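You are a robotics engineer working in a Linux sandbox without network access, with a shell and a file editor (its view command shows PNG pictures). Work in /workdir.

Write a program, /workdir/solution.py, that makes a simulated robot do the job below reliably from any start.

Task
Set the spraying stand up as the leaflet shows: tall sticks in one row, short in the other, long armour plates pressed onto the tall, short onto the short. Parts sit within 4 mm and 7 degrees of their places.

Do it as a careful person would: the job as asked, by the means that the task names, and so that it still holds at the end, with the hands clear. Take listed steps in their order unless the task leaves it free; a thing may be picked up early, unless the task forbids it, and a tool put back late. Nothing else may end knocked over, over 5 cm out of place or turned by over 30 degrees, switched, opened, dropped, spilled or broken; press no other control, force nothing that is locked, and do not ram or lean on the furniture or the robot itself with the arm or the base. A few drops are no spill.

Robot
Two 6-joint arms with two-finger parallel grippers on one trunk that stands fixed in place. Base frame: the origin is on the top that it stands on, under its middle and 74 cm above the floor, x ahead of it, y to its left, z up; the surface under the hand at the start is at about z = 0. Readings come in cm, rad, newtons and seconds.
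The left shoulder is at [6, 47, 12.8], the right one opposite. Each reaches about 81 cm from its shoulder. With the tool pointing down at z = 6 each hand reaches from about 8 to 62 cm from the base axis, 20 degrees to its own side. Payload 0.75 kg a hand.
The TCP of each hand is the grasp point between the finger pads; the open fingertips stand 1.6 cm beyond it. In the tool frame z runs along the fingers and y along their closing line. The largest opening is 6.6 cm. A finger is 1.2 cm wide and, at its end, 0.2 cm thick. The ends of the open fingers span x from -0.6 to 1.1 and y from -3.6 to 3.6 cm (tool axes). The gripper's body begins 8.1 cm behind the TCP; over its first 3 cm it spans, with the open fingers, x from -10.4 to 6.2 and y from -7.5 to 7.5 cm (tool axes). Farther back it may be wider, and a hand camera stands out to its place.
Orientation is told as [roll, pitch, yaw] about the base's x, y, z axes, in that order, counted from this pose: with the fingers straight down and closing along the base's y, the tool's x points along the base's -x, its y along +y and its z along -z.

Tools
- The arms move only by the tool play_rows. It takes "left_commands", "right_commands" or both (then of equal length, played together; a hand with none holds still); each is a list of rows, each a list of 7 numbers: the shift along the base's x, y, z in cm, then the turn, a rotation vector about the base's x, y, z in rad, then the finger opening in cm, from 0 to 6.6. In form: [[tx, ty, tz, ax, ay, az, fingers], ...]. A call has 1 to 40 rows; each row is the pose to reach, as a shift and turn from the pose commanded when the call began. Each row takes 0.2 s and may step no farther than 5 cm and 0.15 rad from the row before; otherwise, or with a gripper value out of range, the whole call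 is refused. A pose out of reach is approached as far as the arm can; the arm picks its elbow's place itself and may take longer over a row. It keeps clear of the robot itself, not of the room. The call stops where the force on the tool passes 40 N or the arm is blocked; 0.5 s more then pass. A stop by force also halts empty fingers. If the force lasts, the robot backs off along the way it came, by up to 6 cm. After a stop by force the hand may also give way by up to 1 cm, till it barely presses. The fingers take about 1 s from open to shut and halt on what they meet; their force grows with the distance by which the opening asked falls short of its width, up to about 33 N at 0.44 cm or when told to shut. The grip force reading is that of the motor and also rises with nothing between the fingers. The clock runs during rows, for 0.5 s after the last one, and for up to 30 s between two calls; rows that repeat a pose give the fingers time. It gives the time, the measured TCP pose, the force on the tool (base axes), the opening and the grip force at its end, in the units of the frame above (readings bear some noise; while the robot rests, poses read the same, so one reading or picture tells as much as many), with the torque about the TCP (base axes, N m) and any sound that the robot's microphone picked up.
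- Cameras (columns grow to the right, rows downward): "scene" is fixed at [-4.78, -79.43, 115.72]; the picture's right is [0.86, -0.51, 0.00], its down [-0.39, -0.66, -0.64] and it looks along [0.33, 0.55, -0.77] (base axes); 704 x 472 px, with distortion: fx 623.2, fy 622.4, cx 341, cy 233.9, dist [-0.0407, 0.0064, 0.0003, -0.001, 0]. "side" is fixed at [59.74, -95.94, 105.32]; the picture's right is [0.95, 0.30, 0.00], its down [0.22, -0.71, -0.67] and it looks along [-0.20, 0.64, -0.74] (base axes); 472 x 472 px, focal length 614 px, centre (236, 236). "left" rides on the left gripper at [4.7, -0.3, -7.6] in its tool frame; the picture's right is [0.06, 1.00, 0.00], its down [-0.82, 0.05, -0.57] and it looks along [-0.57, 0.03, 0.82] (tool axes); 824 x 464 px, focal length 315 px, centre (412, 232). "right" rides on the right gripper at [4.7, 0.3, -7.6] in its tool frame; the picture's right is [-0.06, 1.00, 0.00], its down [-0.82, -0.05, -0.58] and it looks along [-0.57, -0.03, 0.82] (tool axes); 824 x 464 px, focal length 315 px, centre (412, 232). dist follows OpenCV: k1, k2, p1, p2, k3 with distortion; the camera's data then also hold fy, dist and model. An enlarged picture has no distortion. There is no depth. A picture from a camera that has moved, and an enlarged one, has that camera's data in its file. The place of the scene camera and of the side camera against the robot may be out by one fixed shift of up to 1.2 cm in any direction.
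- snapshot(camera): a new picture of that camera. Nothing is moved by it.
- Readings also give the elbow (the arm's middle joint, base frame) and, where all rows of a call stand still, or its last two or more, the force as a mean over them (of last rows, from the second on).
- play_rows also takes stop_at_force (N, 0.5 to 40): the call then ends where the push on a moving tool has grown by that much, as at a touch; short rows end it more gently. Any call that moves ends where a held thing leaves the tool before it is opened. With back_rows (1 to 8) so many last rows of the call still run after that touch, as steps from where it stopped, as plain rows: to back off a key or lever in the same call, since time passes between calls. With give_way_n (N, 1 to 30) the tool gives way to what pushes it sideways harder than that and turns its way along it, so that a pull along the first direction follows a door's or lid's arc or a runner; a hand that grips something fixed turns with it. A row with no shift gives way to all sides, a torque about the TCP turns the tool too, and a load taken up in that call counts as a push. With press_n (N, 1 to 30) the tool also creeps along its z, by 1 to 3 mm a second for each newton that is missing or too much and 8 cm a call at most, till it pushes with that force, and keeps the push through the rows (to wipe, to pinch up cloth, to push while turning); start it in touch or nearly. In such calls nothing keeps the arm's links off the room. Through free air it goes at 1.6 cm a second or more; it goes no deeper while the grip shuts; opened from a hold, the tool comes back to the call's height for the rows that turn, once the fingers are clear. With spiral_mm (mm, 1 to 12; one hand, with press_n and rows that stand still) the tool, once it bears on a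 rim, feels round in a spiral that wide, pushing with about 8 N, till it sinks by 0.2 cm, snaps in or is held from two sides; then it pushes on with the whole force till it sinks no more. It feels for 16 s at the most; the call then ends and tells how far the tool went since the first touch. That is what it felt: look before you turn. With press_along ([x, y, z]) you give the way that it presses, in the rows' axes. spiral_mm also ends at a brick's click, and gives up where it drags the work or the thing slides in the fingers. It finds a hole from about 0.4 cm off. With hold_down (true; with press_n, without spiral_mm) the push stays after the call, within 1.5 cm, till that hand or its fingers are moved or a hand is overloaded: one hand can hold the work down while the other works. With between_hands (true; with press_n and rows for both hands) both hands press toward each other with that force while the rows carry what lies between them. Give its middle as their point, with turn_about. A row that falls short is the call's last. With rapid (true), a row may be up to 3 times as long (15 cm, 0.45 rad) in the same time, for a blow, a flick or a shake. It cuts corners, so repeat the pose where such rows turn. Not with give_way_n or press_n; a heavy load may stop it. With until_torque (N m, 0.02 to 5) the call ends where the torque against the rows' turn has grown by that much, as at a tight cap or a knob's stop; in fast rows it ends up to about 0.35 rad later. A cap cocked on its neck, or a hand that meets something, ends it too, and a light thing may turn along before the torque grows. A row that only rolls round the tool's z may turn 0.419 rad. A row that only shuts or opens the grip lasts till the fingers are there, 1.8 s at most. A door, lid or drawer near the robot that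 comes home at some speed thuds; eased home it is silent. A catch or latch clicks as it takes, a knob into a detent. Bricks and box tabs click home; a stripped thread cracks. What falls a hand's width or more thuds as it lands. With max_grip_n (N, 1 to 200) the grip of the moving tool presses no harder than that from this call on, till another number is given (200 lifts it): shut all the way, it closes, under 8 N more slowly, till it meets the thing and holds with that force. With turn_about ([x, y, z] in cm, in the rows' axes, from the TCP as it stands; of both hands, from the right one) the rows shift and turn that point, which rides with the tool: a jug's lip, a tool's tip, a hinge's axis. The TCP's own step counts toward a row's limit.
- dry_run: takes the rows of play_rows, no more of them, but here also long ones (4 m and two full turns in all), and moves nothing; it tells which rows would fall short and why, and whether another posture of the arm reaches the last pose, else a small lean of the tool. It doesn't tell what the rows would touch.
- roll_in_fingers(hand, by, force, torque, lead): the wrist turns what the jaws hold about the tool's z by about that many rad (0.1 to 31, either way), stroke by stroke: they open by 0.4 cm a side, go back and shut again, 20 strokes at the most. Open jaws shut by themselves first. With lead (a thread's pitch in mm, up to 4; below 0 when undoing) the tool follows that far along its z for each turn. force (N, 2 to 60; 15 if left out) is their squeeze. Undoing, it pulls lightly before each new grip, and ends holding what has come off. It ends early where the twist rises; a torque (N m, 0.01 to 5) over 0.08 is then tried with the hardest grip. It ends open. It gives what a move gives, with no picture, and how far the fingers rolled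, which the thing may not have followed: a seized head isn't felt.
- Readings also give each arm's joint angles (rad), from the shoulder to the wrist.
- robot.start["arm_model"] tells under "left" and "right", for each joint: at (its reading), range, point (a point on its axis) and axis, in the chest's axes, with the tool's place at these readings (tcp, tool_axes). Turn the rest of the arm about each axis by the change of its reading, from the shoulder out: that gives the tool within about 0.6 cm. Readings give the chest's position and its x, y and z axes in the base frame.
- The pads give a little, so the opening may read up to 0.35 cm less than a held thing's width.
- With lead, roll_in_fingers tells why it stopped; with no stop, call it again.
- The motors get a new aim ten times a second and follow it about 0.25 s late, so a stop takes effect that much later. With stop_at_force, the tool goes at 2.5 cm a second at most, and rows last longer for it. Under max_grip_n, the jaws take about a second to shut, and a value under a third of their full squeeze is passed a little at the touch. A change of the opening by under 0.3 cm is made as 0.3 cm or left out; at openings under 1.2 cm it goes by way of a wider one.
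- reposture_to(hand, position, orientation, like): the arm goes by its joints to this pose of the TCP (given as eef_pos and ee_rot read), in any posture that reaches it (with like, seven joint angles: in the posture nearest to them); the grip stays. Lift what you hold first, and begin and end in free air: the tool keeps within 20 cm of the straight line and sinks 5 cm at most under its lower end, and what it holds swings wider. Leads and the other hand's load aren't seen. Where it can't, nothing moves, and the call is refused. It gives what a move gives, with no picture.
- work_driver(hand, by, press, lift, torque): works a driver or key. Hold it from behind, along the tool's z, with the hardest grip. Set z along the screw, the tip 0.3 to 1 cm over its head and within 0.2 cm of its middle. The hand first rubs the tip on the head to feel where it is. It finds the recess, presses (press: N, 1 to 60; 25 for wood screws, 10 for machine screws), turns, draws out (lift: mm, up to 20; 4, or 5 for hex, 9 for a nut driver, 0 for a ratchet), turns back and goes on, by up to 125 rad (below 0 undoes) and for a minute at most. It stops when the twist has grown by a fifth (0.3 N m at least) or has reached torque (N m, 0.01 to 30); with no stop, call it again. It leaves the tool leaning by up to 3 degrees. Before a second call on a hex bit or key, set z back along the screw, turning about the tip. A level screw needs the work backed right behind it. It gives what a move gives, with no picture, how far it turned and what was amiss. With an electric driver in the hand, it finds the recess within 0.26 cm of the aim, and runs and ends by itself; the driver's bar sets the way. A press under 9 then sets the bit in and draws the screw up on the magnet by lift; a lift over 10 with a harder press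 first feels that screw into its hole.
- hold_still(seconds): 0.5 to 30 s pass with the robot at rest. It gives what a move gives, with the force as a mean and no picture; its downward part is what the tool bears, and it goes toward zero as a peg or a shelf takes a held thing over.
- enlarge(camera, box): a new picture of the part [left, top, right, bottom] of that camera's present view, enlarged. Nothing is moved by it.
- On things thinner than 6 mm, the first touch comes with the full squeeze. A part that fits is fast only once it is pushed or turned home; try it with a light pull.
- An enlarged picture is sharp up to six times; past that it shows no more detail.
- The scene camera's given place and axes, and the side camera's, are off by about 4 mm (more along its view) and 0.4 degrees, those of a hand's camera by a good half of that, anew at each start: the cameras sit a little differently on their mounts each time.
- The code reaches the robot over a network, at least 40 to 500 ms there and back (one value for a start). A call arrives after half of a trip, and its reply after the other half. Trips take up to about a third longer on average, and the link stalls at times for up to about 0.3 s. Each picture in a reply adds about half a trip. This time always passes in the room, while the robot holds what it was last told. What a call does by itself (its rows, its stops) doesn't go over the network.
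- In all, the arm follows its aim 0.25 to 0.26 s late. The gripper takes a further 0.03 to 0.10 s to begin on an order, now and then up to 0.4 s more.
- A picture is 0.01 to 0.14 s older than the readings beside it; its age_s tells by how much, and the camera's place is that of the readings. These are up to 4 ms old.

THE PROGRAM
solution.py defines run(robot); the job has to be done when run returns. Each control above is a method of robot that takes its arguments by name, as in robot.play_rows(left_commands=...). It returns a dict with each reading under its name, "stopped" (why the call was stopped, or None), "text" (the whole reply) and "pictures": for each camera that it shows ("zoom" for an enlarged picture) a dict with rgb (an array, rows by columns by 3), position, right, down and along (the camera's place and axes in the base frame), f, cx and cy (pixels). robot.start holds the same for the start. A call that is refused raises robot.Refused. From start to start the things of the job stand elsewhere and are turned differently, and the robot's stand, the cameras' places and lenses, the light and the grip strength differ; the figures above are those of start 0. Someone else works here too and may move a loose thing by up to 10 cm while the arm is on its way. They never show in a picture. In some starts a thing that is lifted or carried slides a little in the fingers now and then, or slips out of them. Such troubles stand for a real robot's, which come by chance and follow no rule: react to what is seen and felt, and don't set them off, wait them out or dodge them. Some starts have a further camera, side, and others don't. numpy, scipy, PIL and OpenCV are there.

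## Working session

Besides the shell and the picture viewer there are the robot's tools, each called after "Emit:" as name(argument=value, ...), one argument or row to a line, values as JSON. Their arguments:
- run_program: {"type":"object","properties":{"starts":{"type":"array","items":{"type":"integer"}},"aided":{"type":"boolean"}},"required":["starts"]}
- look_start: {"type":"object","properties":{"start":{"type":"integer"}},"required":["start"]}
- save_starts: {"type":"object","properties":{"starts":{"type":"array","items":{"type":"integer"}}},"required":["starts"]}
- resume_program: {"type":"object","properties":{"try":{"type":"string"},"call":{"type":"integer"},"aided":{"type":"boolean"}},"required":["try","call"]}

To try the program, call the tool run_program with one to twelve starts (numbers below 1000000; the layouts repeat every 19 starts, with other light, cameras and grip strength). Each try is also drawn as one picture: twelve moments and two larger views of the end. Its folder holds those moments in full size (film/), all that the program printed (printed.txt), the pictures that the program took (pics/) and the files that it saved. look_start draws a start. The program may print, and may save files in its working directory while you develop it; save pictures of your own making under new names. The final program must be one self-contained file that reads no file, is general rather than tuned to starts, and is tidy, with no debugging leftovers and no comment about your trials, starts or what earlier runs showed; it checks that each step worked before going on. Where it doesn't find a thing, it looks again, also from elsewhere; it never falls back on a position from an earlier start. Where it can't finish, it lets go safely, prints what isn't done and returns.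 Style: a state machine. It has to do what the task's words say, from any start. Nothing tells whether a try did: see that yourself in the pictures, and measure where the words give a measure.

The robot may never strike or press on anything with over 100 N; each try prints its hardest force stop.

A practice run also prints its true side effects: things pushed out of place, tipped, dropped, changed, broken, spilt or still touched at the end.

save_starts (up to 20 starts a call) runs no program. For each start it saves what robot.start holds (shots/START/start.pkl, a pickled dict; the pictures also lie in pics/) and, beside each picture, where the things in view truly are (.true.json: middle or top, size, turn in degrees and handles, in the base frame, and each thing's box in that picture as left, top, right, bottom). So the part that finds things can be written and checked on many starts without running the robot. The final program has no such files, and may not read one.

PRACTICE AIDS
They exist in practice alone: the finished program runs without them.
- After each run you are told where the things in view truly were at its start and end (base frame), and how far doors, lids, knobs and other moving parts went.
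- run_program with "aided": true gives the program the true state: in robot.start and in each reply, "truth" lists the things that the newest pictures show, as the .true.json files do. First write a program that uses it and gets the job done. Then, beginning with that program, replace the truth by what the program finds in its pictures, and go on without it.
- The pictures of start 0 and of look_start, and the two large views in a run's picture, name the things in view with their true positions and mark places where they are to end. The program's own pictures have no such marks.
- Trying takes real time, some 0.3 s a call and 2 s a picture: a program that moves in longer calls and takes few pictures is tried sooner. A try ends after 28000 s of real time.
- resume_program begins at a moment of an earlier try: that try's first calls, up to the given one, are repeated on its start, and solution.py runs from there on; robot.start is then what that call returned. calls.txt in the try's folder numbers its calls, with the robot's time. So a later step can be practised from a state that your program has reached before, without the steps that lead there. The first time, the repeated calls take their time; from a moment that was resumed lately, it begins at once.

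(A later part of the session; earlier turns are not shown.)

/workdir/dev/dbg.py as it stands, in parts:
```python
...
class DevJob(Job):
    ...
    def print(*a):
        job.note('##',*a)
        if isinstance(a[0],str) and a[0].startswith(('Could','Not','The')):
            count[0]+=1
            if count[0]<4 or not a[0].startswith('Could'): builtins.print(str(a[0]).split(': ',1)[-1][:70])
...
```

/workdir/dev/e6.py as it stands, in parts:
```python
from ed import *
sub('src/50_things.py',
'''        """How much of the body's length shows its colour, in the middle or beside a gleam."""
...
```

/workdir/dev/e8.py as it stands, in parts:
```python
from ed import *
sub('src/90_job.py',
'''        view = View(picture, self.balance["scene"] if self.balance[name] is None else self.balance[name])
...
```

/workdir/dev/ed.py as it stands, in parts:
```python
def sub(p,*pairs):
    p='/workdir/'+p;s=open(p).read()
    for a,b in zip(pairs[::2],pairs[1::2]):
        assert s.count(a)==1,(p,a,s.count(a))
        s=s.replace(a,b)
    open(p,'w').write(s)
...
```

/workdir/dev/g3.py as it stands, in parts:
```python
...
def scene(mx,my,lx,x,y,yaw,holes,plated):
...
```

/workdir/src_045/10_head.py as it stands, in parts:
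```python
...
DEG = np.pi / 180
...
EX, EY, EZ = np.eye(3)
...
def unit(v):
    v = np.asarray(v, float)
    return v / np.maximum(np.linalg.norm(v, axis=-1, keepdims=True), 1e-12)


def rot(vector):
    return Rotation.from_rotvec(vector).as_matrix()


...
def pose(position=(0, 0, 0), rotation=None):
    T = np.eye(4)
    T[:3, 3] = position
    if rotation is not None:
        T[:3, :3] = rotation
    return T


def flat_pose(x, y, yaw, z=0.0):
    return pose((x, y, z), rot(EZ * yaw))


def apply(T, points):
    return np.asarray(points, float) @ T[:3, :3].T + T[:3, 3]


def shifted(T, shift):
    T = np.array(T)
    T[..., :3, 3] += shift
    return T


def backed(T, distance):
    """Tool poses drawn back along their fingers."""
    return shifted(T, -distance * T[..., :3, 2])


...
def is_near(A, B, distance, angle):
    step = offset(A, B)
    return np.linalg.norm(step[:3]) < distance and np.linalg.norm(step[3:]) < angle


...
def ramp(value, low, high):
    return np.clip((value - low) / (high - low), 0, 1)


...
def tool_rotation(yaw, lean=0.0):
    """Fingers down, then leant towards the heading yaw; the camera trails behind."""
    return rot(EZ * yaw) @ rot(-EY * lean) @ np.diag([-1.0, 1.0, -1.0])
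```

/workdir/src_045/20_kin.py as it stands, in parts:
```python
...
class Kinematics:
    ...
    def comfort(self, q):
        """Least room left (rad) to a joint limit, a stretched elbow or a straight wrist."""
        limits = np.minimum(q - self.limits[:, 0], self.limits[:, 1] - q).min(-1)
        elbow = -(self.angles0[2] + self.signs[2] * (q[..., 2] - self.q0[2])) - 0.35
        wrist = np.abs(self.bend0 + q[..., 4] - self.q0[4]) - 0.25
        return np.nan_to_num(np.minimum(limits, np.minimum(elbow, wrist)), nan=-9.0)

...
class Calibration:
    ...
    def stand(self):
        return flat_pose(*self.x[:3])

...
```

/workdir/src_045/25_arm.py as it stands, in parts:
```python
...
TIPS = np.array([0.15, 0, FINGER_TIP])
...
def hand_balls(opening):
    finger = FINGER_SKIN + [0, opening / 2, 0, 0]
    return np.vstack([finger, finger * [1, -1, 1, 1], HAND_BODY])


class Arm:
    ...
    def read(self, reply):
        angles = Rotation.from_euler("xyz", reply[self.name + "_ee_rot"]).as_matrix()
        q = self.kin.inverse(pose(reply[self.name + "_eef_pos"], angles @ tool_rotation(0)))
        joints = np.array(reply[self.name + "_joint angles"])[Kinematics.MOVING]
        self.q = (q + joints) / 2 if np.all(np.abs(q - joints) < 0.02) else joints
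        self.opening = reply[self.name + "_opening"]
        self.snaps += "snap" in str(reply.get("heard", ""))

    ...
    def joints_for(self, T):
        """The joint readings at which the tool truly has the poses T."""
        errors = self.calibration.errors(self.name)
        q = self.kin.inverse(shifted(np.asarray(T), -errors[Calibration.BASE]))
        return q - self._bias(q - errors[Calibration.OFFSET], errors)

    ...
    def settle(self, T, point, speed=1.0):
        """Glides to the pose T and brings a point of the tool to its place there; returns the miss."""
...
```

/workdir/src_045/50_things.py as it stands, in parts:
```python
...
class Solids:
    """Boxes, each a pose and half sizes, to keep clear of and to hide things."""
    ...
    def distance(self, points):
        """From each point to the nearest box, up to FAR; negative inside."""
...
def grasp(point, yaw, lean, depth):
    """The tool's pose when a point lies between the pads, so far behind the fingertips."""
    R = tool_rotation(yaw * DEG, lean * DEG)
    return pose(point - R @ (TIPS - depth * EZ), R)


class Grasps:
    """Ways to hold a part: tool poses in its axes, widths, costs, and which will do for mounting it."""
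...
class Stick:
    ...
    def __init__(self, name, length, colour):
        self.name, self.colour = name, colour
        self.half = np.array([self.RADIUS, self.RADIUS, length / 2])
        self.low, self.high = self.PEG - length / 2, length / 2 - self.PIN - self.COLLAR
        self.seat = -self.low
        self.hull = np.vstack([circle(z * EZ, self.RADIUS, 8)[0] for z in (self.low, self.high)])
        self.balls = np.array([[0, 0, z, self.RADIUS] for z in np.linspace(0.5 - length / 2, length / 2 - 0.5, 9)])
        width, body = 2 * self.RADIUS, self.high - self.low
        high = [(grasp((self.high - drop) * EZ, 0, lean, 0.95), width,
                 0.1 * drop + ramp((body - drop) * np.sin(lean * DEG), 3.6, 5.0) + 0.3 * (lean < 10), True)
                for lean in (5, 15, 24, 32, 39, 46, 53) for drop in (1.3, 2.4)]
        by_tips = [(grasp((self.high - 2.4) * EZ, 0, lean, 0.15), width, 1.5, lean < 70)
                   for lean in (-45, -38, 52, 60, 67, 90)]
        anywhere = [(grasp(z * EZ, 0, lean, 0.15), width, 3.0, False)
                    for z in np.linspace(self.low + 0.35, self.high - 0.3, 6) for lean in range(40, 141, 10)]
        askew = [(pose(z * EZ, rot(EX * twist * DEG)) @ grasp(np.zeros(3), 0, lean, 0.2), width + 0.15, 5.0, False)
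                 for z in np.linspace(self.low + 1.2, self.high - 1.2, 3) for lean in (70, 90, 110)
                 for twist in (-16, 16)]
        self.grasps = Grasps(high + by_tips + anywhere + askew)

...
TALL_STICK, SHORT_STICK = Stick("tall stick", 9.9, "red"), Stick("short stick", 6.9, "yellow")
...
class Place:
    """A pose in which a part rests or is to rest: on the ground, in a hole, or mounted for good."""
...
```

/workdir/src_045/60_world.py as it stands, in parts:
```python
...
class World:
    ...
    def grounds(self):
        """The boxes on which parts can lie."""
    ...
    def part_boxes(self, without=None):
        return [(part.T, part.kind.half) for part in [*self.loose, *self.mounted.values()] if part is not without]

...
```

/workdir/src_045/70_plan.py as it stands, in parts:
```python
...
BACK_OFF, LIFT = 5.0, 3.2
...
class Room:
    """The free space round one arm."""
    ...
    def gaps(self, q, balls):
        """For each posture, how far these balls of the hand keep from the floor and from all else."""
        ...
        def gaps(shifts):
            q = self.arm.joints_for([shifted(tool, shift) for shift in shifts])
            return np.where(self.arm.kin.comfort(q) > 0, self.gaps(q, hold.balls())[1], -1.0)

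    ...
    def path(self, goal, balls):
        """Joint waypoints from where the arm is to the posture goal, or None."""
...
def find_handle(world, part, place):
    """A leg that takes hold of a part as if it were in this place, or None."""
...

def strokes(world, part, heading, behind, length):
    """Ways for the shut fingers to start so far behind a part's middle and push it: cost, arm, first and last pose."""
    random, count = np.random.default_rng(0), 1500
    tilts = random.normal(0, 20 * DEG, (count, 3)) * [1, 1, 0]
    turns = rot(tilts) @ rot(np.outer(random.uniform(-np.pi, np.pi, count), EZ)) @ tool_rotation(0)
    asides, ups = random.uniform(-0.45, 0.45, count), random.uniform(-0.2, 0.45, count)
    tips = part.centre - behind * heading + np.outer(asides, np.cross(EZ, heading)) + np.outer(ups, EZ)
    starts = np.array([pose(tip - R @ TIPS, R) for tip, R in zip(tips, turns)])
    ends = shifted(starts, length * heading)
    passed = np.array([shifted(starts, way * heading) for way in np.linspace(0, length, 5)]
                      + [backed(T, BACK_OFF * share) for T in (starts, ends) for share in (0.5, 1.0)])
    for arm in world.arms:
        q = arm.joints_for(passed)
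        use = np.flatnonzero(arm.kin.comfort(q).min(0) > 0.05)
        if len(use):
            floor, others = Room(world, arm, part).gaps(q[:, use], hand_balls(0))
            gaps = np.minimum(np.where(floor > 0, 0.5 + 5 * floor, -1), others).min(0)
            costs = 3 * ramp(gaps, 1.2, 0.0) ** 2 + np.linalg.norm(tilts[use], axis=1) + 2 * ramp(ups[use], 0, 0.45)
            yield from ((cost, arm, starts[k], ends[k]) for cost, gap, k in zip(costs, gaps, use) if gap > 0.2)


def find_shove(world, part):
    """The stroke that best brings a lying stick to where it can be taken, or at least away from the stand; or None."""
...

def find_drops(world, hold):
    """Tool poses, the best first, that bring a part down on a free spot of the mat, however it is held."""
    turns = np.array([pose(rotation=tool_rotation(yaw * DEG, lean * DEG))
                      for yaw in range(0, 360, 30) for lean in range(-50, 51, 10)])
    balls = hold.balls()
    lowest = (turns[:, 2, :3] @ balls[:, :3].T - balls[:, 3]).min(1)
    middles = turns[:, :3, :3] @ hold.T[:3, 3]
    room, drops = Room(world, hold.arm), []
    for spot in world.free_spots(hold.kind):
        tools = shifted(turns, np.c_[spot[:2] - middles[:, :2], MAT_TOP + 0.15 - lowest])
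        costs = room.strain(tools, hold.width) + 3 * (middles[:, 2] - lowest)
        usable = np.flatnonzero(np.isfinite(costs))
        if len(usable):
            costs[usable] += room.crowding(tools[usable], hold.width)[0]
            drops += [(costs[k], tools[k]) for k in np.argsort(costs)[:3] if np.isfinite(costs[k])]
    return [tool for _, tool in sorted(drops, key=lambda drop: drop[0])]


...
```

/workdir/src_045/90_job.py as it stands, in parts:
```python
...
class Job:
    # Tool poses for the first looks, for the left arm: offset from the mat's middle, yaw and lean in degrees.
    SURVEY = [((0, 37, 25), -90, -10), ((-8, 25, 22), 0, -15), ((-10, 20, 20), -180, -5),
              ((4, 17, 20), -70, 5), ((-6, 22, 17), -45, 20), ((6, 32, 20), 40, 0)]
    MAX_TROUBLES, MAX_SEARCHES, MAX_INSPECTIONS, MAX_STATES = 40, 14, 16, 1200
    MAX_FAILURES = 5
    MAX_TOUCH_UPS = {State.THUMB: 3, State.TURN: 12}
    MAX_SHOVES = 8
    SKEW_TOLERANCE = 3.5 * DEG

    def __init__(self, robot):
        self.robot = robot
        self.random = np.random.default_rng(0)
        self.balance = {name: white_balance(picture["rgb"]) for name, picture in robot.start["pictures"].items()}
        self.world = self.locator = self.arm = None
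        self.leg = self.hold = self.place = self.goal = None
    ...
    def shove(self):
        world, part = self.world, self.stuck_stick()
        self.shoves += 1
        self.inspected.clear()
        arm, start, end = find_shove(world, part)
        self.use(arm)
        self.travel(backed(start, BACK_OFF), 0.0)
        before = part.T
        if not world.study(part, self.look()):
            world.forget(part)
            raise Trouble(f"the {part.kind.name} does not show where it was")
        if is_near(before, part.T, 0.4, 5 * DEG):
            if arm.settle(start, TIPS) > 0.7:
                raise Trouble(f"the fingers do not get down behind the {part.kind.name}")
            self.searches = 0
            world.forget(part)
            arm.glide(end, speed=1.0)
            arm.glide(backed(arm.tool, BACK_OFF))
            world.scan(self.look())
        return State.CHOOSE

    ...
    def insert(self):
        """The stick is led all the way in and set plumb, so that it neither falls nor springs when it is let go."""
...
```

```bash
cd /workdir/dev && cat lv.py g1.py; cat > g16.py <<'E'
from g3 import *
def cell2(a):
    w,p=scene(*a);l=find_handle(w,p,Place(p.T))
    if l: return 'G' if l.cost<12 else 'g'
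    s=find_shove(w,p)
    if not s: return '.'
    d=s[2][:3,3]-s[1][:3,3]
    return '<' if d[1]<-1 else '>' if d[1]>1 else 'v' if d[0]>0 else '^'
if __name__=='__main__':
  with mp.Pool(2) as P:
    for mx,my in((35.4,-5),(30.4,0)):
      for lx in(18.0,19.3):
        X=(15.65,15.9,16.3,16.8,17.3,17.8,18.5);Y=(-16,-12,-8,-4,0,4,8,12,16)
        X=[x for x in X if x<lx-0.55]
        t=time.time()
        out=np.array(P.map(cell2,[(mx,my,lx,x,y,0,(0,1,3),(3,)) for x in X for y in Y])).reshape(len(X),-1)
        print(mx,my,lx,round(time.time()-t),flush=True)
        for x,a in zip(X,out): print(f'{x:6}',' '.join(a),flush=True)
E
sed -i '1a import time' g16.py; timeout 560 python3 g16.py
```

```text
import pickle,numpy as np,sys,cv2,json,time
sys.path.insert(0,'/workdir/dev')
from lib import *
np.set_printoptions(precision=2,suppress=True,linewidth=200)
def mkview(e):
    v=View(e['p'],e['bal']);v.T=e['T'];v.tool=e['tool'];v.raw=e['p']['rgb'];v.tag=e.get('tag','');v.e=e
    if e['p']['f']<400: v.hide_fingers(e['opening'])
    return v
def load(run): return pickle.load(open(f'/workdir/runs/{run}/log.pkl','rb'))
def sheet(ims,n=2,scale=1,name='z'):
    ims=list(ims)
    while len(ims)%n: ims.append(ims[0]*0)
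    im=np.vstack([np.hstack(ims[i:i+n]) for i in range(0,len(ims),n)])
    if scale!=1: im=cv2.resize(im,None,fx=scale,fy=scale,interpolation=cv2.INTER_AREA)
    cv2.imwrite(f'/workdir/v/{name}.png',im[:,:,::-1])
def drawbox(im,v,T,half,col=(0,255,0),k=1,o=(0,0)):
    import itertools
    C=np.array(list(itertools.product((-1,1),repeat=3)))
    for i in range(8):
        for j in range(i):
            if np.abs(C[i]-C[j]).sum()==2:
                p=(v.project(apply(T,np.linspace(C[i],C[j],12)*half))-o+0.5)*k-0.5;p=p[np.isfinite(p).all(1)&(np.abs(p)<5000).all(1)]
                if len(p)>1: cv2.polylines(im,[(p*16).astype(np.int32)],False,col,1,cv2.LINE_AA,4)
def truth(s):
    import re
    out=[];on=False
    for l in open('/workdir/v/a1.txt'):
        if l.startswith('start'): on=int(l.split()[1])==s%19;continue
        if on:
            m=re.match(r'\s*(\w+) .*?(\w+) (\[.*?\]) (\[.*?\]) (\S+) (\S+)',l);out.append((m[1]+' '+m[2],np.array(eval(m[3])),float(m[5]),float(m[6]),eval(m[4])))
    return out
def mkworld(L):
    S=L[-1]['stand'];cal=Calibration(('left','right'),np.r_[S[:2,3],np.arctan2(S[1,0],S[0,0])])
    return World(cal,L[0]['mat'],[(6,47,0),(6,-47,0)])
KINDS={k.name:k for k in STEPS}
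def load2(run):
    import glob,os
    L=load(run);P=sorted((f for f in glob.glob(f'/workdir/runs/{run}/pics/*.png') if not os.path.basename(f).startswith('000')),key=lambda f:int(os.path.basename(f).split('_')[0]))
    assert len(P)>=len(L),(len(P),len(L))
    for e,f in zip(L,P): e['file']=f
    return L
def view2(e):
    p=json.load(open(e['file'][:-3]+'json'));p['rgb']=cv2.imread(e['file'])[:,:,::-1]
    v=View(p,e['bal']);v.T=e['T'];v.tool=e['tool'];v.raw=np.ascontiguousarray(p['rgb']);v.e=e;v.marks=e['marks'];v.hide_fingers(e['opening']);v.blend_label(e['mat']);return v
class FakeArm:
    def __init__(s,y): s.kin=type('K',(),dict(shoulder=np.array([6,y,12.8])))
def world2(e,parts=True):
    S=e['stand'];cal=Calibration(('left','right'),np.r_[S[:2,3],np.arctan2(S[1,0],S[0,0])])
    w=World(cal,e['mat'],[FakeArm(47),FakeArm(-47)]);w.racks={KINDS[k]:r for k,r in e['racks'].items()};w.leaflet=e['leaflet']
    if parts:
        w.loose=[Part(KINDS[k],T) for k,T in e['loose']];w.mounted={(KINDS[k],i):Part(KINDS[k],w.seat(KINDS[k],i)) for k,i in e['mounted']}
    return w
def to_true(e,start):
    T=truth(start);m=np.mean([t[1][:2] for t in T if 'stick' in t[0]],0)-[8.65,0]
    return flat_pose(*m,0)@inv(e['mat'])
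def tname(t): n=t['name'].split();return n[0]+' '+n[-1]
def crop_draw(v,centre,half,k,draw):
    c=v.project(centre);o=np.maximum((c-half).astype(int),0);im=np.zeros((2*half,2*half,3),np.uint8);a=v.raw[o[1]:o[1]+2*half,o[0]:o[0]+2*half];im[:a.shape[0],:a.shape[1]]=a
    im=cv2.resize(im,None,fx=k,fy=k,interpolation=cv2.INTER_CUBIC)
    def dots(P,col):
        for p in v.project(P):
            if np.isfinite(p).all(): cv2.circle(im,tuple(((p-o+.5)*k-.5).round().astype(int)),1,col,-1)
    draw(dots);return im
def outline_pts(kind,T,v): return apply(T,kind.outline(apply(inv(T),v.eye))[0])

def plot(x,y,c=None,xr=None,yr=None,title='',w=300,h=300):
    x,y=np.asarray(x,float),np.asarray(y,float);xr=xr or (np.nanmin(x),np.nanmax(x)+1e-9);yr=yr or (np.nanmin(y),np.nanmax(y)+1e-9)
    im=np.full((h,w,3),255,np.uint8);X=lambda v:int((v-xr[0])/(xr[1]-xr[0])*(w-1));Y=lambda v:int((yr[1]-v)/(yr[1]-yr[0])*(h-1))
    for v in np.linspace(*yr,9): cv2.line(im,(0,Y(v)),(w,Y(v)),(220,220,220))
    cv2.line(im,(X(0),0),(X(0),h),(150,150,150));cv2.line(im,(0,Y(0)),(w,Y(0)),(150,150,150));cv2.rectangle(im,(0,0),(w-1,h-1),(0,0,0))
    c=np.zeros(len(x)) if c is None else np.asarray(c,float);c=(c-c.min())/(np.ptp(c)+1e-9)
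    for a,b,k in zip(x,y,c):
        if np.isfinite(a+b): cv2.circle(im,(X(a),Y(np.clip(b,*yr))),2,(int(255*k),60,int(255-255*k)),-1)
    cv2.putText(im,f'{title} y{yr[0]:.3g}..{yr[1]:.3g}',(4,14),0,0.45,(0,0,0),1,cv2.LINE_AA);return im
class FakeRobot:
    def __init__(s,n): s.start=pickle.load(open(f'/workdir/shots/{n%19}/start.pkl','rb'))
def world3(e,st):
    """world with real arms at a log entry"""
    w=world2(e);w.calibration.x=e['x'].copy();r=FakeRobot(st);w.arms=[Arm(r,h,w.calibration) for h in('left','right')]
    for a in w.arms: a.q=a.kin.inverse(pose(a.kin.shoulder+(27,0,11),tool_rotation(0,10*DEG)))
    a=w.arms[e['arm']=='right'];a.q=e['q'];a.opening=e['opening'];return w,a
def yl(T):
    z=T[:3,2];y=T[:3,1];h=np.arctan2(-y[0],y[1]);d=np.array([np.cos(h),np.sin(h),0]);return f'{h/DEG:.0f}/{np.arctan2(z@d,-z[2])/DEG:.0f}'
from lv import *
L=load('044_start168');e=L[74];w,a=world3(e,168)
S=inv(w.mat);print('mat',w.mat[:3,3],'stand',(S@w.calibration.stand)[:3,3],'leaflet',(S@w.leaflet)[:3,3],(S@w.leaflet)[:3,0])
p=[p for p in w.loose if p.kind is TALL_STICK][0];print((S@p.T)[:3,3],(S@p.T)[:3,2],[(k.name,i) for k,i in w.mounted])
def test(tag):
    t=time.time();l=find_handle(w,p,Place(p.T));s=find_shove(w,p)
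    print(tag,l and (l.cost,l.arm.name,(p.T@l.grasp)[:3,2]),s and (s[0].name,(S@s[1])[:3,3],s[1][:3,2],(S@s[2])[:3,3]),round(time.time()-t,1))
test('as is');M=dict(w.mounted)
w.mounted={k:v for k,v in M.items() if k[1]==2};test('bare removed')
w.mounted={};test('all removed')
w.mounted=M;keep=w.leaflet;w.leaflet=shifted(keep,[20,0,0]);test('no leaflet');w.leaflet=shifted(keep,[1,0,0]);test('leaflet+1');w.leaflet=keep
35.4 -5 18.0 54
 15.65 < v v . > . . v >
  15.9 v v v . > . . > >
  16.3 v v v . > . . v v
  16.8 G G G < g g < G G
  17.3 g g g < g g . g g
35.4 -5 19.3 53
 15.65 v v v . > . . v v
  15.9 v v v . > . . > v
  16.3 v v v < > . v v v
  16.8 G G G g g g G G G
  17.3 G G G G G g g G G
  17.8 G G G G g < g G G
  18.5 g g g g g < g g g
30.4 0 18.0 65
 15.65 < v v . < . . v >
  15.9 v v v . < . . > >
  16.3 v v v . > > > v v
  16.8 G G G g G G < G G
  17.3 g g g > g g < g g
30.4 0 19.3 63
 15.65 v v v < < > v v v
  15.9 v v v < > > v v v
  16.3 v v v v > > v v v
  16.8 G G G g G G G G G
  17.3 G G G G G G g G G
  17.8 G G G G G G g G G
  18.5 g g g g g g g g g
```

```bash
cd /workdir/dev && cat > g17.py <<'E'
import time
from g3 import *
def evalu(w,p,arm,P,heading,behind,length):
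    tilts=np.c_[P[:,:2],0*P[:,0]]
    turns=rot(tilts)@rot(np.outer(P[:,2],EZ))@tool_rotation(0)
    tips=p.centre-behind*heading+np.outer(P[:,3],np.cross(EZ,heading))+np.outer(P[:,4],EZ)
    starts=np.array([pose(t-R@TIPS,R) for t,R in zip(tips,turns)]);ends=shifted(starts,length*heading)
    passed=np.array([shifted(starts,way*heading) for way in np.linspace(0,length,5)]+[backed(T,BACK_OFF*s) for T in(starts,ends) for s in(.5,1)])
    q=arm.joints_for(passed);ok=arm.kin.comfort(q).min(0)>0.05;out=np.full(len(P),-9.)
    if ok.any():
        f,o=Room(w,arm,p).gaps(q[:,ok],hand_balls(0));out[ok]=np.minimum(np.where(f>0,0.5+5*f,-1+f),o).min(0)
    return out
def opt(w,p,heading,behind,length,side=0.45):
    r=np.random.default_rng(0);best=(-9,)
    for arm in w.arms:
        P=np.c_[r.normal(0,25*DEG,(600,2)),r.uniform(-np.pi,np.pi,600),r.uniform(-side,side,600),r.uniform(-.2,.45,600)]
        for s in(1,.5,.25,0):
            g=evalu(w,p,arm,P,heading,behind,length);k=np.argsort(-g)[:15];top=(g[k[0]],arm.name,P[k[0]]*[57,57,57,1,1])
            P=np.repeat(P[k],14,0);n=r.normal(0,s,P.shape)*[.15,.15,.3,side/2,.15];n[::14]=0;P=P+n;P[:,3]=P[:,3].clip(-side,side);P[:,4]=P[:,4].clip(-.2,.45)
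        best=max(best,top,key=lambda b:b[0])
    return best
def job(a):
    w,p=scene(*a);out=[str(a[:5])]
    for name,h,b,l,s in(('+y7',EY,5.85,7.5,.45),('-y7',-EY,5.85,7.5,.45),('+y3',EY,5.85,4,.45),('-y3',-EY,5.85,4,.45),('+x',EX,1.5,1.65,.45),('+x wide',EX,1.5,1.65,2.5)):
        o=opt(w,p,h,b,l,s);out.append(f'   {name:8} {o[0]:.2f} {o[1:]}')
    return '\n'.join(out)
if __name__=='__main__':
  with mp.Pool(2) as P:
    for o in P.imap(job,[(35.4,-5,lx,15.9,y,0,(0,1,3),(3,)) for lx in(18,19.3) for y in(-4,4,8)]): print(o,flush=True)
E
time timeout 560 python3 g17.py
```

```text
(35.4, -5, 18, 15.9, -4)
   +y7      1.03 ('right', array([ 16.91,   4.11, 146.96,  -0.01,   0.45]))
   -y7      0.65 ('right', array([ 22.61,   1.62, 147.21,   0.45,   0.36]))
   +y3      1.48 ('right', array([ 16.96,   2.32, 132.28,   0.22,   0.43]))
   -y3      0.70 ('right', array([ 21.61,   1.86, 143.25,   0.45,   0.17]))
   +x       0.85 ('right', array([ 12.23,   4.64, 156.29,  -0.45,   0.43]))
   +x wide  0.91 ('right', array([ 10.68,   4.53, 149.07,  -1.63,   0.42]))
(35.4, -5, 18, 15.9, 4)
   +y7      0.36 ('right', array([ 30.38,   2.72, 146.42,   0.04,   0.31]))
   -y7      0.32 ('left', array([ -35.21,    0.68, -127.27,    0.4 ,    0.12]))
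   +y3      0.66 ('right', array([ 24.18,   3.65, 151.28,  -0.05,   0.45]))
   -y3      1.23 ('left', array([ -30.61,   -0.  , -125.36,   -0.02,    0.45]))
   +x       0.23 ('right', array([ 23.1 ,  -0.72, 163.41,   0.38,   0.33]))
   +x wide  0.26 ('left', array([ -26.98,   -1.26, -126.  ,    2.5 ,    0.45]))
(35.4, -5, 18, 15.9, 8)
   +y7      0.53 ('left', array([ -35.98,    1.87, -133.63,    0.28,    0.41]))
   -y7      1.23 ('left', array([ -30.3 ,    1.19, -127.56,   -0.13,    0.43]))
   +y3      0.56 ('left', array([ -37.52,    2.57, -130.59,    0.43,    0.25]))
   -y3      1.67 ('left', array([-32.89, -12.27, -92.17,   0.04,   0.44]))
   +x       0.84 ('left', array([-23.11,   1.63, 173.27,   0.31,   0.36]))
   +x wide  0.88 ('left', array([-20.68,   2.62, 168.45,   0.76,   0.35]))
(35.4, -5, 19.3, 15.9, -4)
   +y7      1.37 ('right', array([ 23.72,   8.1 , 148.66,   0.45,   0.43]))
   -y7      1.18 ('right', array([ 24.2 ,   4.49, 144.26,   0.44,   0.43]))
   +y3      1.92 ('right', array([ 17.1 ,   5.31, 132.92,   0.29,   0.44]))
   -y3      1.18 ('right', array([ 24.2 ,   4.49, 144.26,   0.44,   0.43]))
   +x       0.97 ('right', array([ 14.77,   6.4 , 156.01,   0.32,   0.45]))
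   +x wide  1.21 ('right', array([ 22.08,   6.27, 188.65,  -2.5 ,   0.45]))
(35.4, -5, 19.3, 15.9, 4)
   +y7      0.62 ('right', array([32.77,  0.66, 32.02, -0.12,  0.45]))
   -y7      0.74 ('left', array([ -43.69,    2.16, -124.07,    0.21,    0.15]))
   +y3      1.09 ('right', array([ 27.46,   8.22, 146.43,   0.41,   0.42]))
   -y3      1.63 ('left', array([ -34.67,    4.42, -126.36,   -0.37,    0.45]))
   +x       0.24 ('left', array([-42.28,   6.62, 171.8 ,  -0.37,   0.41]))
   +x wide  0.35 ('left', array([ -34.02,    0.78, -181.84,    2.5 ,    0.32]))
(35.4, -5, 19.3, 15.9, 8)
   +y7      0.89 ('left', array([ -39.74,    4.96, -129.08,    0.45,    0.12]))
   -y7      1.51 ('left', array([ -29.38,    2.89, -129.96,    0.42,    0.26]))
   +y3      0.82 ('left', array([ -40.43,    1.89, -127.29,   -0.42,    0.15]))
   -y3      2.13 ('left', array([ -28.74,   -2.25, -185.39,    0.4 ,    0.1 ]))
   +x       0.89 ('left', array([-27.22,   5.06, 164.81,   0.02,   0.38]))
   +x wide  1.09 ('left', array([-25.54,   4.61, 171.27,   0.37,   0.44]))
real	0m39.161s
user	1m14.344s
sys	0m2.447s
```

```bash
cd /workdir && grep -l "GUTTER" runs/*/trace.txt | head -40; for f in $(grep -l "NEEDED" runs/*/trace.txt | tail -14); do echo "== $f"; sed -n '/NEEDED/,$p' $f | grep -E "##|SHOVE>|CHOOSE>APP" | cut -c1-170 | head -12; done
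```

```text
runs/036_start0/trace.txt
runs/036_start1/trace.txt
runs/036_start2/trace.txt
runs/036_start3/trace.txt
runs/036_start5/trace.txt
runs/036_start6/trace.txt
runs/036_start7/trace.txt
runs/037_start0/trace.txt
runs/037_start1/trace.txt
runs/037_start2/trace.txt
runs/037_start3/trace.txt
runs/037_start5/trace.txt
runs/037_start7/trace.txt
== runs/036_start0/trace.txt
## NEEDED [(array([16.7, -1.5,  0.6]), 90)]
SHOVE>CHOOSE call 178-187 look 58 t None cpu 3.0 
CHOOSE>APPROACH call 189-189 look 59 t None cpu 0.7 right tall stick [ 51.79 -14.66   0.58] up[-1.   -0.   -0.01] w1.2 -> [ 28.  -14.    1.4] cost 16.3 z[ 0.   -0.01 -1. 
## Could not close the fingers on the part: the fingers closed to 0.0 cm on a tall stick
CHOOSE>APPROACH call 198-198 look 62 t None cpu 0.8 right tall stick [ 51.78 -14.67   0.55] up[-1.  0. -0.] w1.2 -> [ 28.  -14.    1.4] cost 21.8 z[ 0. -0. -1.]
SHOVE>CHOOSE call 200-208 look 65 t None cpu 4.4 
## Could not decide which part goes where next: no tall stick is in sight and in reach
## Could not decide which part goes where next: no tall stick is in sight and in reach
## Could not decide which part goes where next: no tall stick is in sight and in reach
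## Could not decide which part goes where next: no tall stick is in sight and in reach
## Not done: tall stick 1, long plate 1, long plate 2, long plate 3, long plate 4, short stick 1, short stick 2, short stick 3, short stick 4, short plate 1, short plate 
== runs/036_start1/trace.txt
## NEEDED [(array([15.9, -6.5,  0.6]), 90)]
CHOOSE>APPROACH call 147-147 look 45 t None cpu 3.7 right tall stick [51.47 -9.55  0.58] up[ 0.    1.   -0.01] w1.2 -> [27.5 -9.   1.4] cost 17.2 z[-0.    0.01 -1.  ]
CHOOSE>APPROACH call 151-151 look 46 t None cpu 0.8 right tall stick [51.47 -9.55  0.58] up[-0.04  1.   -0.01] w1.2 -> [27.5 -9.   1.4] cost 17.0 z[-0.04  0.01 -1.  ]
## Could not close the fingers on the part: the fingers closed to 0.0 cm on a tall stick
CHOOSE>APPROACH call 161-161 look 49 t None cpu 0.8 right tall stick [51.46 -9.55  0.58] up[-0.    1.   -0.01] w1.2 -> [27.5 -9.   1.4] cost 23.4 z[-0.    0.01 -1.  ]
SHOVE>CHOOSE call 163-171 look 52 t None cpu 3.9 
SHOVE>CHOOSE call 171-181 look 54 t None cpu 2.6 
CHOOSE>APPROACH call 187-187 look 56 t None cpu 1.2 left tall stick [51.97  0.42  0.6 ] up[-1.  0.  0.] w1.2 -> [24.5 -4.   1.4] cost 16.5 z[ 0.18 -0.31 -0.93]
CHOOSE>APPROACH call 190-190 look 57 t None cpu 1.0 left tall stick [52.09  0.69  0.57] up[-0.87  0.5   0.  ] w1.2 -> [27.5 -9.   1.4] cost 18.2 z[ 0.18 -0.31 -0.93]
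## Could not close the fingers on the part: the fingers closed to 0.0 cm on a tall stick
CHOOSE>APPROACH call 201-201 look 60 t None cpu 0.9 left tall stick [52.08  0.7   0.56] up[-0.87  0.5  -0.  ] w1.2 -> [27.5 -9.   1.4] cost 25.3 z[ 0.18 -0.31 -0.93]
## Could not close the fingers on the part: the fingers closed to 0.0 cm on a tall stick
== runs/036_start2/trace.txt
## NEEDED [(array([16.94,  4.45,  0.6 ]), 90)]
SHOVE>CHOOSE call 123-130 look 41 t None cpu 2.2 
CHOOSE>APPROACH call 130-130 look 41 t None cpu 1.2 right tall stick [51.47 -4.2   0.6 ] up[-1.  0.  0.] w1.2 -> [ 26.59 -14.57   1.4 ] cost 21.7 z[ 0.16  0.33 -0.93]
## Could not close the fingers on the part: the fingers closed to 0.0 cm on a tall stick
CHOOSE>APPROACH call 141-141 look 44 t None cpu 1.2 right tall stick [51.46 -4.33  0.55] up[-1. -0. -0.] w1.2 -> [ 26.59 -14.57   1.4 ] cost 27.9 z[ 0.16  0.32 -0.93]
## Could not close the fingers on the part: the fingers closed to 0.0 cm on a tall stick
CHOOSE>APPROACH call 152-152 look 47 t None cpu 1.2 right tall stick [51.1  -4.3   0.58] up[-1. -0. -0.] w1.2 -> [ 26.59 -14.57   1.4 ] cost 27.7 z[ 0.18  0.31 -0.93]
## Could not close the fingers on the part: the fingers closed to 0.0 cm on a tall stick
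## Could not decide which part goes where next: no tall stick is in sight and in reach
## Could not decide which part goes where next: no tall stick is in sight and in reach
## Could not decide which part goes where next: no tall stick is in sight and in reach
## Not done: tall stick 1, long plate 1, long plate 2, long plate 3, long plate 4, short stick 1, short stick 2, short stick 3, short stick 4, short plate 1, short plate 
== runs/036_start3/trace.txt
## NEEDED [(array([16.68, -2.25,  0.6 ]), 90)]
CHOOSE>APPROACH call 154-154 look 45 t None cpu 9.1 right short plate [ 44.63 -14.34   1.61] up[-0.06 -0.05  1.  ] w3.0 -> [24.59 -9.6   1.45] cost 15.9 z[ 0.21 -0.38 -0.
CHOOSE>APPROACH call 179-179 look 50 t None cpu 1.8 right tall stick [51.52 -0.94  1.45] up[ 0. -1.  0.] w1.2 -> [ 30.65 -17.04   1.4 ] cost 17.3 z[ 0.25  0.26 -0.93]
## Could not hover over the part and measure it: the tall stick does not show where it was
SHOVE>CHOOSE call 184-194 look 54 t None cpu 3.6 
## Could not decide which part goes where next: no tall stick is in sight and in reach
## Could not decide which part goes where next: no tall stick is in sight and in reach
## Could not decide which part goes where next: no tall stick is in sight and in reach
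## Could not decide which part goes where next: no tall stick is in sight and in reach
## Not done: tall stick 1, long plate 1, long plate 2, long plate 3, long plate 4, short stick 1, short stick 2, short stick 3, short stick 4, short plate 1, short plate 
== runs/036_start5/trace.txt
## NEEDED [(array([15.54,  6.74,  0.6 ]), 90)]
SHOVE>CHOOSE call 130-140 look 42 t None cpu 3.0 
SHOVE>CHOOSE call 142-150 look 45 t None cpu 2.6 
CHOOSE>APPROACH call 150-150 look 45 t None cpu 1.3 right tall stick [47.93  1.08  0.6 ] up[-1. -0.  0.] w1.2 -> [23.11 12.57  1.4 ] cost 16.4 z[ 0.15  0.33 -0.93]
## Could not close the fingers on the part: the fingers closed to 0.0 cm on a tall stick
CHOOSE>APPROACH call 164-164 look 48 t None cpu 1.2 right tall stick [47.91  0.99  0.54] up[-1.  0. -0.] w1.2 -> [ 19.89 -12.4    1.4 ] cost 21.7 z[ 0.15  0.32 -0.93]
## Could not close the fingers on the part: the fingers closed to 0.0 cm on a tall stick
CHOOSE>APPROACH call 176-176 look 51 t None cpu 1.4 right tall stick [48.25  1.07  0.57] up[-1.    0.   -0.01] w1.2 -> [ 19.89 -12.4    1.4 ] cost 27.8 z[ 0.15  0.32 -0.9
## Could not close the fingers on the part: the fingers closed to 0.0 cm on a tall stick
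CHOOSE>APPROACH call 187-187 look 54 t None cpu 1.3 right tall stick [48.26  1.09  0.56] up[-1.   -0.   -0.01] w1.2 -> [ 19.89 -12.4    1.4 ] cost 33.4 z[ 0.15  0.32 -0.9
## Could not close the fingers on the part: the fingers closed to 0.0 cm on a tall stick
CHOOSE>APPROACH call 196-196 look 57 t None cpu 1.6 left tall stick [48.81  1.29  0.57] up[-1.    0.   -0.01] w1.2 -> [23.11 12.57  1.4 ] cost 38.2 z[ 0.11 -0.33 -0.94]
== runs/036_start6/trace.txt
## NEEDED [(array([15.96,  4.74,  0.6 ]), 90)]
SHOVE>CHOOSE call 126-134 look 42 t None cpu 4.2 
CHOOSE>APPROACH call 134-134 look 42 t None cpu 0.8 left tall stick [48.15  9.68  0.6 ] up[-1. -0.  0.] w1.2 -> [25.65 17.04  1.4 ] cost 12.1 z[ 0.23 -0.11 -0.97]
CHOOSE>APPROACH call 151-151 look 47 t None cpu 0.2 left tall stick [26.23 16.81  1.38] up[-1.  0. -0.] w1.2 -> 0 cost 5.8 z[ 0.31  0.54 -0.79]
## Not done: long plate 1, long plate 2, long plate 3, long plate 4, short stick 1, short stick 2, short stick 3, short stick 4, short plate 1, short plate 2, short plate
== runs/036_start7/trace.txt
## NEEDED [(array([17.5,  2.8,  0.6]), 90)]
SHOVE>CHOOSE call 131-134 look 40 t None cpu 1.8 
SHOVE>CHOOSE call 134-143 look 42 t None cpu 2.7 
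CHOOSE>APPROACH call 145-145 look 43 t None cpu 1.5 right tall stick [51.47 -0.84  0.6 ] up[-1.  0.  0.] w1.2 -> [ 23.5 -17.    1.4] cost 17.2 z[ 0.22  0.29 -0.93]
CHOOSE>APPROACH call 166-166 look 48 t None cpu 0.7 right tall stick [ 23.53 -16.73   1.4 ] up[-1. -0. -0.] w1.2 -> 0 cost 5.7 z[ 0.32 -0.53 -0.79]
## Not done: long plate 1, long plate 2, long plate 3, long plate 4, short stick 1, short stick 2, short stick 3, short stick 4, short plate 1, short plate 2, short plate
== runs/037_start0/trace.txt
## NEEDED [(array([16. , -1.3,  0.6]), 90)]
SHOVE>CHOOSE call 187-198 look 55 t None cpu 8.2 
SHOVE>CHOOSE call 200-210 look 58 t None cpu 8.2 
CHOOSE>APPROACH call 210-210 look 58 t None cpu 1.4 right tall stick [ 53.3  -15.13   0.6 ] z[0. 1. 0.] w1.2 -> [ 28.  -14.    1.4] cost 37.0 z[ 0.26 -0.   -0.97]
CHOOSE>APPROACH call 230-230 look 63 t None cpu 0.5 right tall stick [ 28.22 -13.9    1.39] z[ 0.  1. -0.] w1.2 -> 0 cost 5.8 z[-0.   -0.62 -0.79]
## Not done: long plate 1, long plate 2, long plate 3, long plate 4, short stick 1, short stick 2, short stick 3, short stick 4, short plate 1, short plate 2, short plate
== runs/037_start1/trace.txt
## NEEDED [(array([15.7, -6.7,  0.6]), 90)]
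SHOVE>CHOOSE call 138-148 look 46 t None cpu 5.6 
SHOVE>CHOOSE call 152-161 look 50 t None cpu 5.8 
SHOVE>CHOOSE call 163-173 look 53 t None cpu 6.1 
CHOOSE>APPROACH call 173-173 look 53 t None cpu 0.7 right tall stick [52.54 -9.73  0.6 ] z[-0.01 -1.    0.  ] w1.2 -> [27.5 -9.   1.4] cost 10.9 z[ 0.26 -0.   -0.97]
CHOOSE>APPROACH call 191-191 look 58 t None cpu 0.4 right tall stick [27.5  -9.03  1.4 ] z[-0.51  0.86  0.  ] w1.2 -> 0 cost 5.7 z[ 0.31 -0.53 -0.79]
## Not done: long plate 1, long plate 2, long plate 3, long plate 4, short stick 1, short stick 2, short stick 3, short stick 4, short plate 1, short plate 2, short plate
== runs/037_start2/trace.txt
## NEEDED [(array([16.84,  4.35,  0.6 ]), 90)]
## Could not push a lying stick to where the hand has room: the tall stick does not show where it was
SHOVE>RECOVER call 127-132 look 39 t None cpu 3.6 
SHOVE>CHOOSE call 140-152 look 44 t None cpu 4.4 
## Could not push a lying stick to where the hand has room: the tall stick does not show where it was
SHOVE>RECOVER call 152-154 look 45 t None cpu 3.6 
SHOVE>CHOOSE call 158-166 look 49 t None cpu 4.6 
SHOVE>CHOOSE call 166-176 look 51 t None cpu 5.8 
CHOOSE>APPROACH call 176-176 look 51 t None cpu 0.8 left tall stick [52.32  3.    0.6 ] z[-0.17  0.99 -0.  ] w1.2 -> 0 cost 11.6 z[ 0.1  -0.61 -0.79]
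## Not done: long plate 1, long plate 2, long plate 3, long plate 4, short stick 1, short stick 2, short stick 3, short stick 4, short plate 1, short plate 2, short plate
== runs/037_start3/trace.txt
## NEEDED [(array([16.68, -2.15,  0.6 ]), 90)]
CHOOSE>APPROACH call 156-156 look 45 t None cpu 6.0 right short plate [ 44.68 -14.31   1.5 ] z[0.01 0.06 1.  ] w1.8 -> [30.59 -9.54  1.45] cost 15.2 z[-0.11 -0.14 -0.98]
SHOVE>CHOOSE call 180-187 look 52 t None cpu 4.8 
SHOVE>CHOOSE call 190-197 look 55 t None cpu 5.3 
## Could not decide which part goes where next: no tall stick is in sight and in reach
## Could not decide which part goes where next: no tall stick is in sight and in reach
## Could not decide which part goes where next: no tall stick is in sight and in reach
## Could not decide which part goes where next: no tall stick is in sight and in reach
## Not done: tall stick 1, long plate 1, long plate 2, long plate 3, long plate 4, short stick 1, short stick 2, short stick 3, short stick 4, short plate 1, short plate 
== runs/037_start5/trace.txt
## NEEDED [(array([15.54,  6.74,  0.6 ]), 90)]
SHOVE>CHOOSE call 127-135 look 43 t None cpu 5.8 
CHOOSE>APPROACH call 135-135 look 43 t None cpu 1.6 left tall stick [49.43  6.63  0.59] z[-0.01  1.   -0.  ] w1.3499999999999999 -> [23.11 12.57  1.4 ] cost 24.7 z[ 0.1  
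CHOOSE>APPROACH call 159-159 look 48 t None cpu 0.6 left tall stick [22.51 13.    1.4 ] z[-0.5  -0.87 -0.  ] w1.2 -> 0 cost 5.7 z[ 0.31  0.53 -0.79]
## Not done: long plate 1, long plate 2, long plate 3, long plate 4, short stick 1, short stick 2, short stick 3, short stick 4, short plate 1, short plate 2, short plate
== runs/037_start7/trace.txt
## NEEDED [(array([17.6,  2.8,  0.6]), 90)]
SHOVE>CHOOSE call 124-128 look 39 t None cpu 5.2 
SHOVE>CHOOSE call 128-136 look 41 t None cpu 5.2 
CHOOSE>APPROACH call 136-136 look 41 t None cpu 1.0 left tall stick [51.01  5.54  0.6 ] z[0.24 0.97 0.  ] w1.2 -> [26.5  8.   1.4] cost 13.6 z[ 0.21 -0.23 -0.95]
CHOOSE>APPROACH call 155-155 look 46 t None cpu 0.6 left tall stick [26.5  8.   1.4] z[-0.5  -0.87  0.  ] w1.2 -> 0 cost 5.7 z[ 0.31  0.53 -0.79]
## Not done: long plate 1, long plate 2, long plate 3, long plate 4, short stick 1, short stick 2, short stick 3, short stick 4, short plate 1, short plate 2, short plate
```

```bash
cd /workdir/dev && cat > g18.py <<'E'
import time,lib
from g3 import *
K=TALL_STICK;G0=K.grasps
rows=list(zip(G0.tools,G0.widths,G0.costs,G0.firm))
rolled=[(grasp(z*EZ,roll,lean,0.15),1.2,3.5,False) for z in np.linspace(K.low+0.35,K.high-0.3,4) for lean in range(60,121,15) for roll in(-5,5)]
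both=[(flat_pose(0,0,roll*DEG)@pose(z*EZ,rot(EX*tw*DEG))@grasp(np.zeros(3),0,lean,0.2),1.35,5.,False) for z in np.linspace(K.low+1.2,K.high-1.2,3) for lean in(70,90,110) for tw in(-16,16) for roll in(-5,5)]
SETS=[G0,Grasps(rows+rolled),Grasps(rows+rolled+both)]
def cell3(a):
    out=[]
    w,p=scene(*a)
    for G in SETS:
        K.grasps=G;l=find_handle(w,p,Place(p.T));out.append(l.cost if l else np.inf)
    return out
if __name__=='__main__':
  with mp.Pool(2) as P:
    for mx,my in((35.4,-5),(30.4,0)):
      for lx in(18.0,19.3):
        X=(16.3,16.55,16.8,17.3,17.8,18.5);Y=(-16,-12,-8,-4,0,4,8,12,16)
        X=[x for x in X if x<lx-0.55]
        t=time.time()
        out=np.array(P.map(cell3,[(mx,my,lx,x,y,0,(0,1,3),(3,)) for x in X for y in Y])).reshape(len(X),len(Y),-1)
        print(mx,my,lx,round(time.time()-t),flush=True)
        for x,a in zip(X,out): print(f'{x:6}',' | '.join(''.join(f'{c:3.0f}' if c<99 else '  .' for c in r) for r in a.T),flush=True)
E
time timeout 560 python3 g18.py
```

```text
35.4 -5 18.0 14
  16.3   .  .  .  .  .  .  .  .  . |   .  .  .  .  .  .  .  .  . |   .  .  .  .  .  .  .  .  .
 16.55  14 14 14  .  .  .  . 22 14 |   3  3 14  .  .  .  .  3  3 |   3  3 14  .  .  .  .  3  3
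  16.8   5  5  7  . 28 21  .  4  4 |   5  5  7  . 28 21 11  4  4 |   5  5  7  . 28 21 11  4  4
  17.3  22 22 24  . 28 25  . 21 21 |  22 22 24  . 28 25 27 21 21 |  22 22 24  . 28 25 27 21 21
35.4 -5 19.3 18
  16.3   .  .  .  .  .  .  .  .  . |   .  .  .  .  .  .  .  .  . |   .  .  .  .  .  .  .  .  .
 16.55   1  1  1  .  .  .  3  1  1 |   1  1  1 27 28  .  3  1  1 |   1  1  1 27 28  .  3  1  1
  16.8   1  1  2 20 28 21  3  2  2 |   1  1  2  2 28 21  2  2  2 |   1  1  2  2 13 21  2  2  2
  17.3   2  1  2  8 10 19 19  1  1 |   2  1  2  8 10 19  3  1  1 |   2  1  2  8 10  3  3  1  1
  17.8   3  3  3  8 18  . 17  2  2 |   3  3  3  8 18 24  5  2  2 |   3  3  3  8 18  5  5  2  2
  18.5  18 18 21 27 27  . 27 18 18 |  18 18 21 23 26  . 24 18 18 |  18 18 21 23 26  . 24 18 18
30.4 0 18.0 25
  16.3   .  .  .  .  .  .  .  .  . |   .  .  .  .  .  .  .  .  . |   .  .  .  .  .  .  .  .  .
 16.55  14 14 14  .  .  .  . 14 14 |   3  3 14  . 15  6  .  3  3 |   3  3 14  . 15  6  .  3  3
  16.8   5  5  8 28  5  6  .  4  4 |   5  5  8 11  5  6 11  4  4 |   5  5  8 11  5  6 11  4  4
  17.3  22 22 24  . 21 22  . 21 21 |  22 22 24 27 21 22 27 21 21 |  22 22 24 27 21 22 27 21 21
30.4 0 19.3 31
  16.3   .  .  .  .  .  .  .  .  . |   .  .  .  .  .  .  .  .  . |   .  .  .  .  .  .  .  .  .
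 16.55   1  1  1 18 25  .  2  1  1 |   1  1  1 18 15  6  2  1  1 |   1  1  1 18 15  6  2  1  1
  16.8   1  1  2 14  4  3  3  1  1 |   1  1  2  2  3  3  2  1  1 |   1  1  2  2  3  3  2  1  1
  17.3   2  1  2  7  3  2 14  1  1 |   2  1  2  2  3  2  3  1  1 |   2  1  2  2  3  2  3  1  1
  17.8   3  3  3  6  4  3 12  2  2 |   3  3  3  4  4  3  4  2  2 |   3  3  3  4  4  3  4  2  2
  18.5  18 18 21 27 19 19 27 18 18 |  18 18 21 23 19 19 22 18 18 |  18 18 21 23 19 19 22 18 18
real	1m28.174s
user	2m39.864s
sys	0m0.247s
```

```bash
cd /workdir && cat dev/ed.py && cat > /tmp/e1.py <<'E'
import sys;sys.path.insert(0,'/workdir/dev')
s=open('/workdir/src/70_plan.py').read()
a=s.index('def strokes(');b=s.index('def find_drops(')
new='''def find_stroke(room, point, heading, length):
    """How the shut fingers best push so far from about this point: the cost, the arm, its first and last pose."""
    random, arm, balls = np.random.default_rng(0), room.arm, hand_balls(0)
    bounds = {"aside": (-0.45, 0.45), "up": (-0.2, 0.45), "roll": (-0.8, 0.8), "pitch": (-0.8, 0.8), "yaw": (-4, 4)}
    low, high = np.transpose(list(bounds.values()))
    tries = random.uniform(low, high, (900, 5))
    for spread in (0.12, 0.06, 0.03, 0):
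        tips, tilts = point + tries[:, :2] @ [np.cross(EZ, heading), EZ], tries[:, 2:4] @ [EX, EY]
        turns = rot(tilts) @ rot(np.outer(tries[:, 4], EZ)) @ tool_rotation(0)
        starts = np.array([pose(tip - R @ TIPS, R) for tip, R in zip(tips, turns)])
        ends = shifted(starts, length * heading)
        q = arm.joints_for([shifted(starts, way * heading) for way in np.linspace(0, length, 6)]
                           + [backed(T, BACK_OFF * share) for T in (starts, ends) for share in (0.5, 1.0)])
        gaps, use = np.full(len(tries), -9.0), arm.kin.comfort(q).min(0) > 0.05
        if use.any():
            floor, others = room.gaps(q[:, use], balls)
            gaps[use] = np.minimum(0.5 * np.sign(floor) + 5 * floor, others).min(0)
        costs = (3 * ramp(gaps, 1.2, 0.0) ** 2 + 20 * np.maximum(0.25 - gaps, 0) + np.linalg.norm(tilts, axis=1)
                 + 2 * ramp(tries[:, 1], 0, 0.45))
        best = tries[np.argsort(costs)[:15]]
        tries = np.vstack([best, random.normal(np.repeat(best, 14, 0), spread * (high - low)).clip(low, high)])
    k = costs.argmin()
    return costs[k] if gaps[k] > 0.2 else np.inf, arm, starts[k], ends[k]


def find_shove(world, part):
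    """The stroke that best brings a lying stick to where it can be taken, or at least away from the stand; or None."""
    kind, axis, best = part.kind, unit(part.T[:3, 2] * [1, 1, 0]), (np.inf, None)
    things = Solids(world.grounds()[2:] + world.part_boxes(part))
    from_stand = part.centre - world.calibration.stand[:3, 3]
    pushes = [(axis, kind.half[2], 7.0), (axis, kind.half[2], 3.5), (np.cross(EZ, axis), kind.RADIUS, 1.1)]
    for (line, half, length), way in itertools.product(pushes, (-1, 1)):
        heading = way * line
        swept = apply(part.T, kind.balls[:, :3]) + np.linspace(0, length, 8)[:, None, None] * heading
        if things.distance(swept).min() < 0.1:
            continue
        handle = find_handle(world, part, Place(shifted(part.T, length * heading)))
        gain = np.linalg.norm(from_stand + length * heading) - np.linalg.norm(from_stand)
        for arm in world.arms if handle or (gain > 0 and line is axis) else []:
            behind = part.centre - (half + 0.9) * heading
            cost, *stroke = find_stroke(Room(world, arm, part), behind, heading, length + 0.55)
            cost += 0.2 * min(handle.cost, 25) if handle else 7 - 0.4 * gain
            best = min(best, (cost, stroke), key=lambda option: option[0])
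    return best[1]


'''
open('/workdir/src/70_plan.py','w').write(s[:a]+new+s[b:])
from ed import sub
sub('src/50_things.py','''        self.grasps = Grasps(high + by_tips + anywhere + askew)''','''        rolled = [(grasp(z * EZ, roll, lean, 0.15), width, 3.5, False) for lean in range(60, 121, 15)
                  for z in np.linspace(self.low + 0.35, self.high - 0.3, 4) for roll in (-5, 5)]
        self.grasps = Grasps(high + by_tips + anywhere + askew + rolled)''')
sub('src/90_job.py','''        if is_near(before, part.T, 0.4, 5 * DEG):
            if arm.settle(start, TIPS) > 0.7:''','''        if np.linalg.norm(part.centre - before[:3, 3]) < 0.45 and abs(part.T[:3, 2] @ before[:3, 2]) > np.cos(5 * DEG):
            if arm.settle(start, TIPS) > 0.7:''','MAX_SHOVES = 8','MAX_SHOVES = 12')
E
python3 /tmp/e1.py && dev/build.sh dev/dbg.py dev/fault3.py && cd dev && timeout 560 python3 g16.py
```

```text
def sub(p,*pairs):
    p='/workdir/'+p;s=open(p).read()
    for a,b in zip(pairs[::2],pairs[1::2]):
        assert s.count(a)==1,(p,a,s.count(a))
        s=s.replace(a,b)
    open(p,'w').write(s)
def between(p,a,b,new):
    p='/workdir/'+p;s=open(p).read();i=s.index(a);j=s.index(b,i+1);open(p,'w').write(s[:i]+new+s[j:])
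35.4 -5 18.0 109
 15.65 v v v < > v v v v
  15.9 v v v < > > v v v
  16.3 < < < < > > > > >
  16.8 G G G < g g G G G
  17.3 g g g < g g g g g
35.4 -5 19.3 120
 15.65 v v v v > > v v v
  15.9 v v v v > > v v v
  16.3 v v v v > > v v v
  16.8 G G G G g g G G G
  17.3 G G G G G g G G G
  17.8 G G G G g g G G G
  18.5 g g g g g > g g g
30.4 0 18.0 146
 15.65 v v v v v v v v v
  15.9 v v v v v v v v v
  16.3 < < < < v > > > >
  16.8 G G G G G G G G G
  17.3 g g g g g g g g g
30.4 0 19.3 150
 15.65 v v v v v v v v v
  15.9 v v v v v v v v v
  16.3 v v v v v v v v v
  16.8 G G G G G G G G G
  17.3 G G G G G G G G G
  17.8 G G G G G G G G G
  18.5 g g g g g g g g g
```

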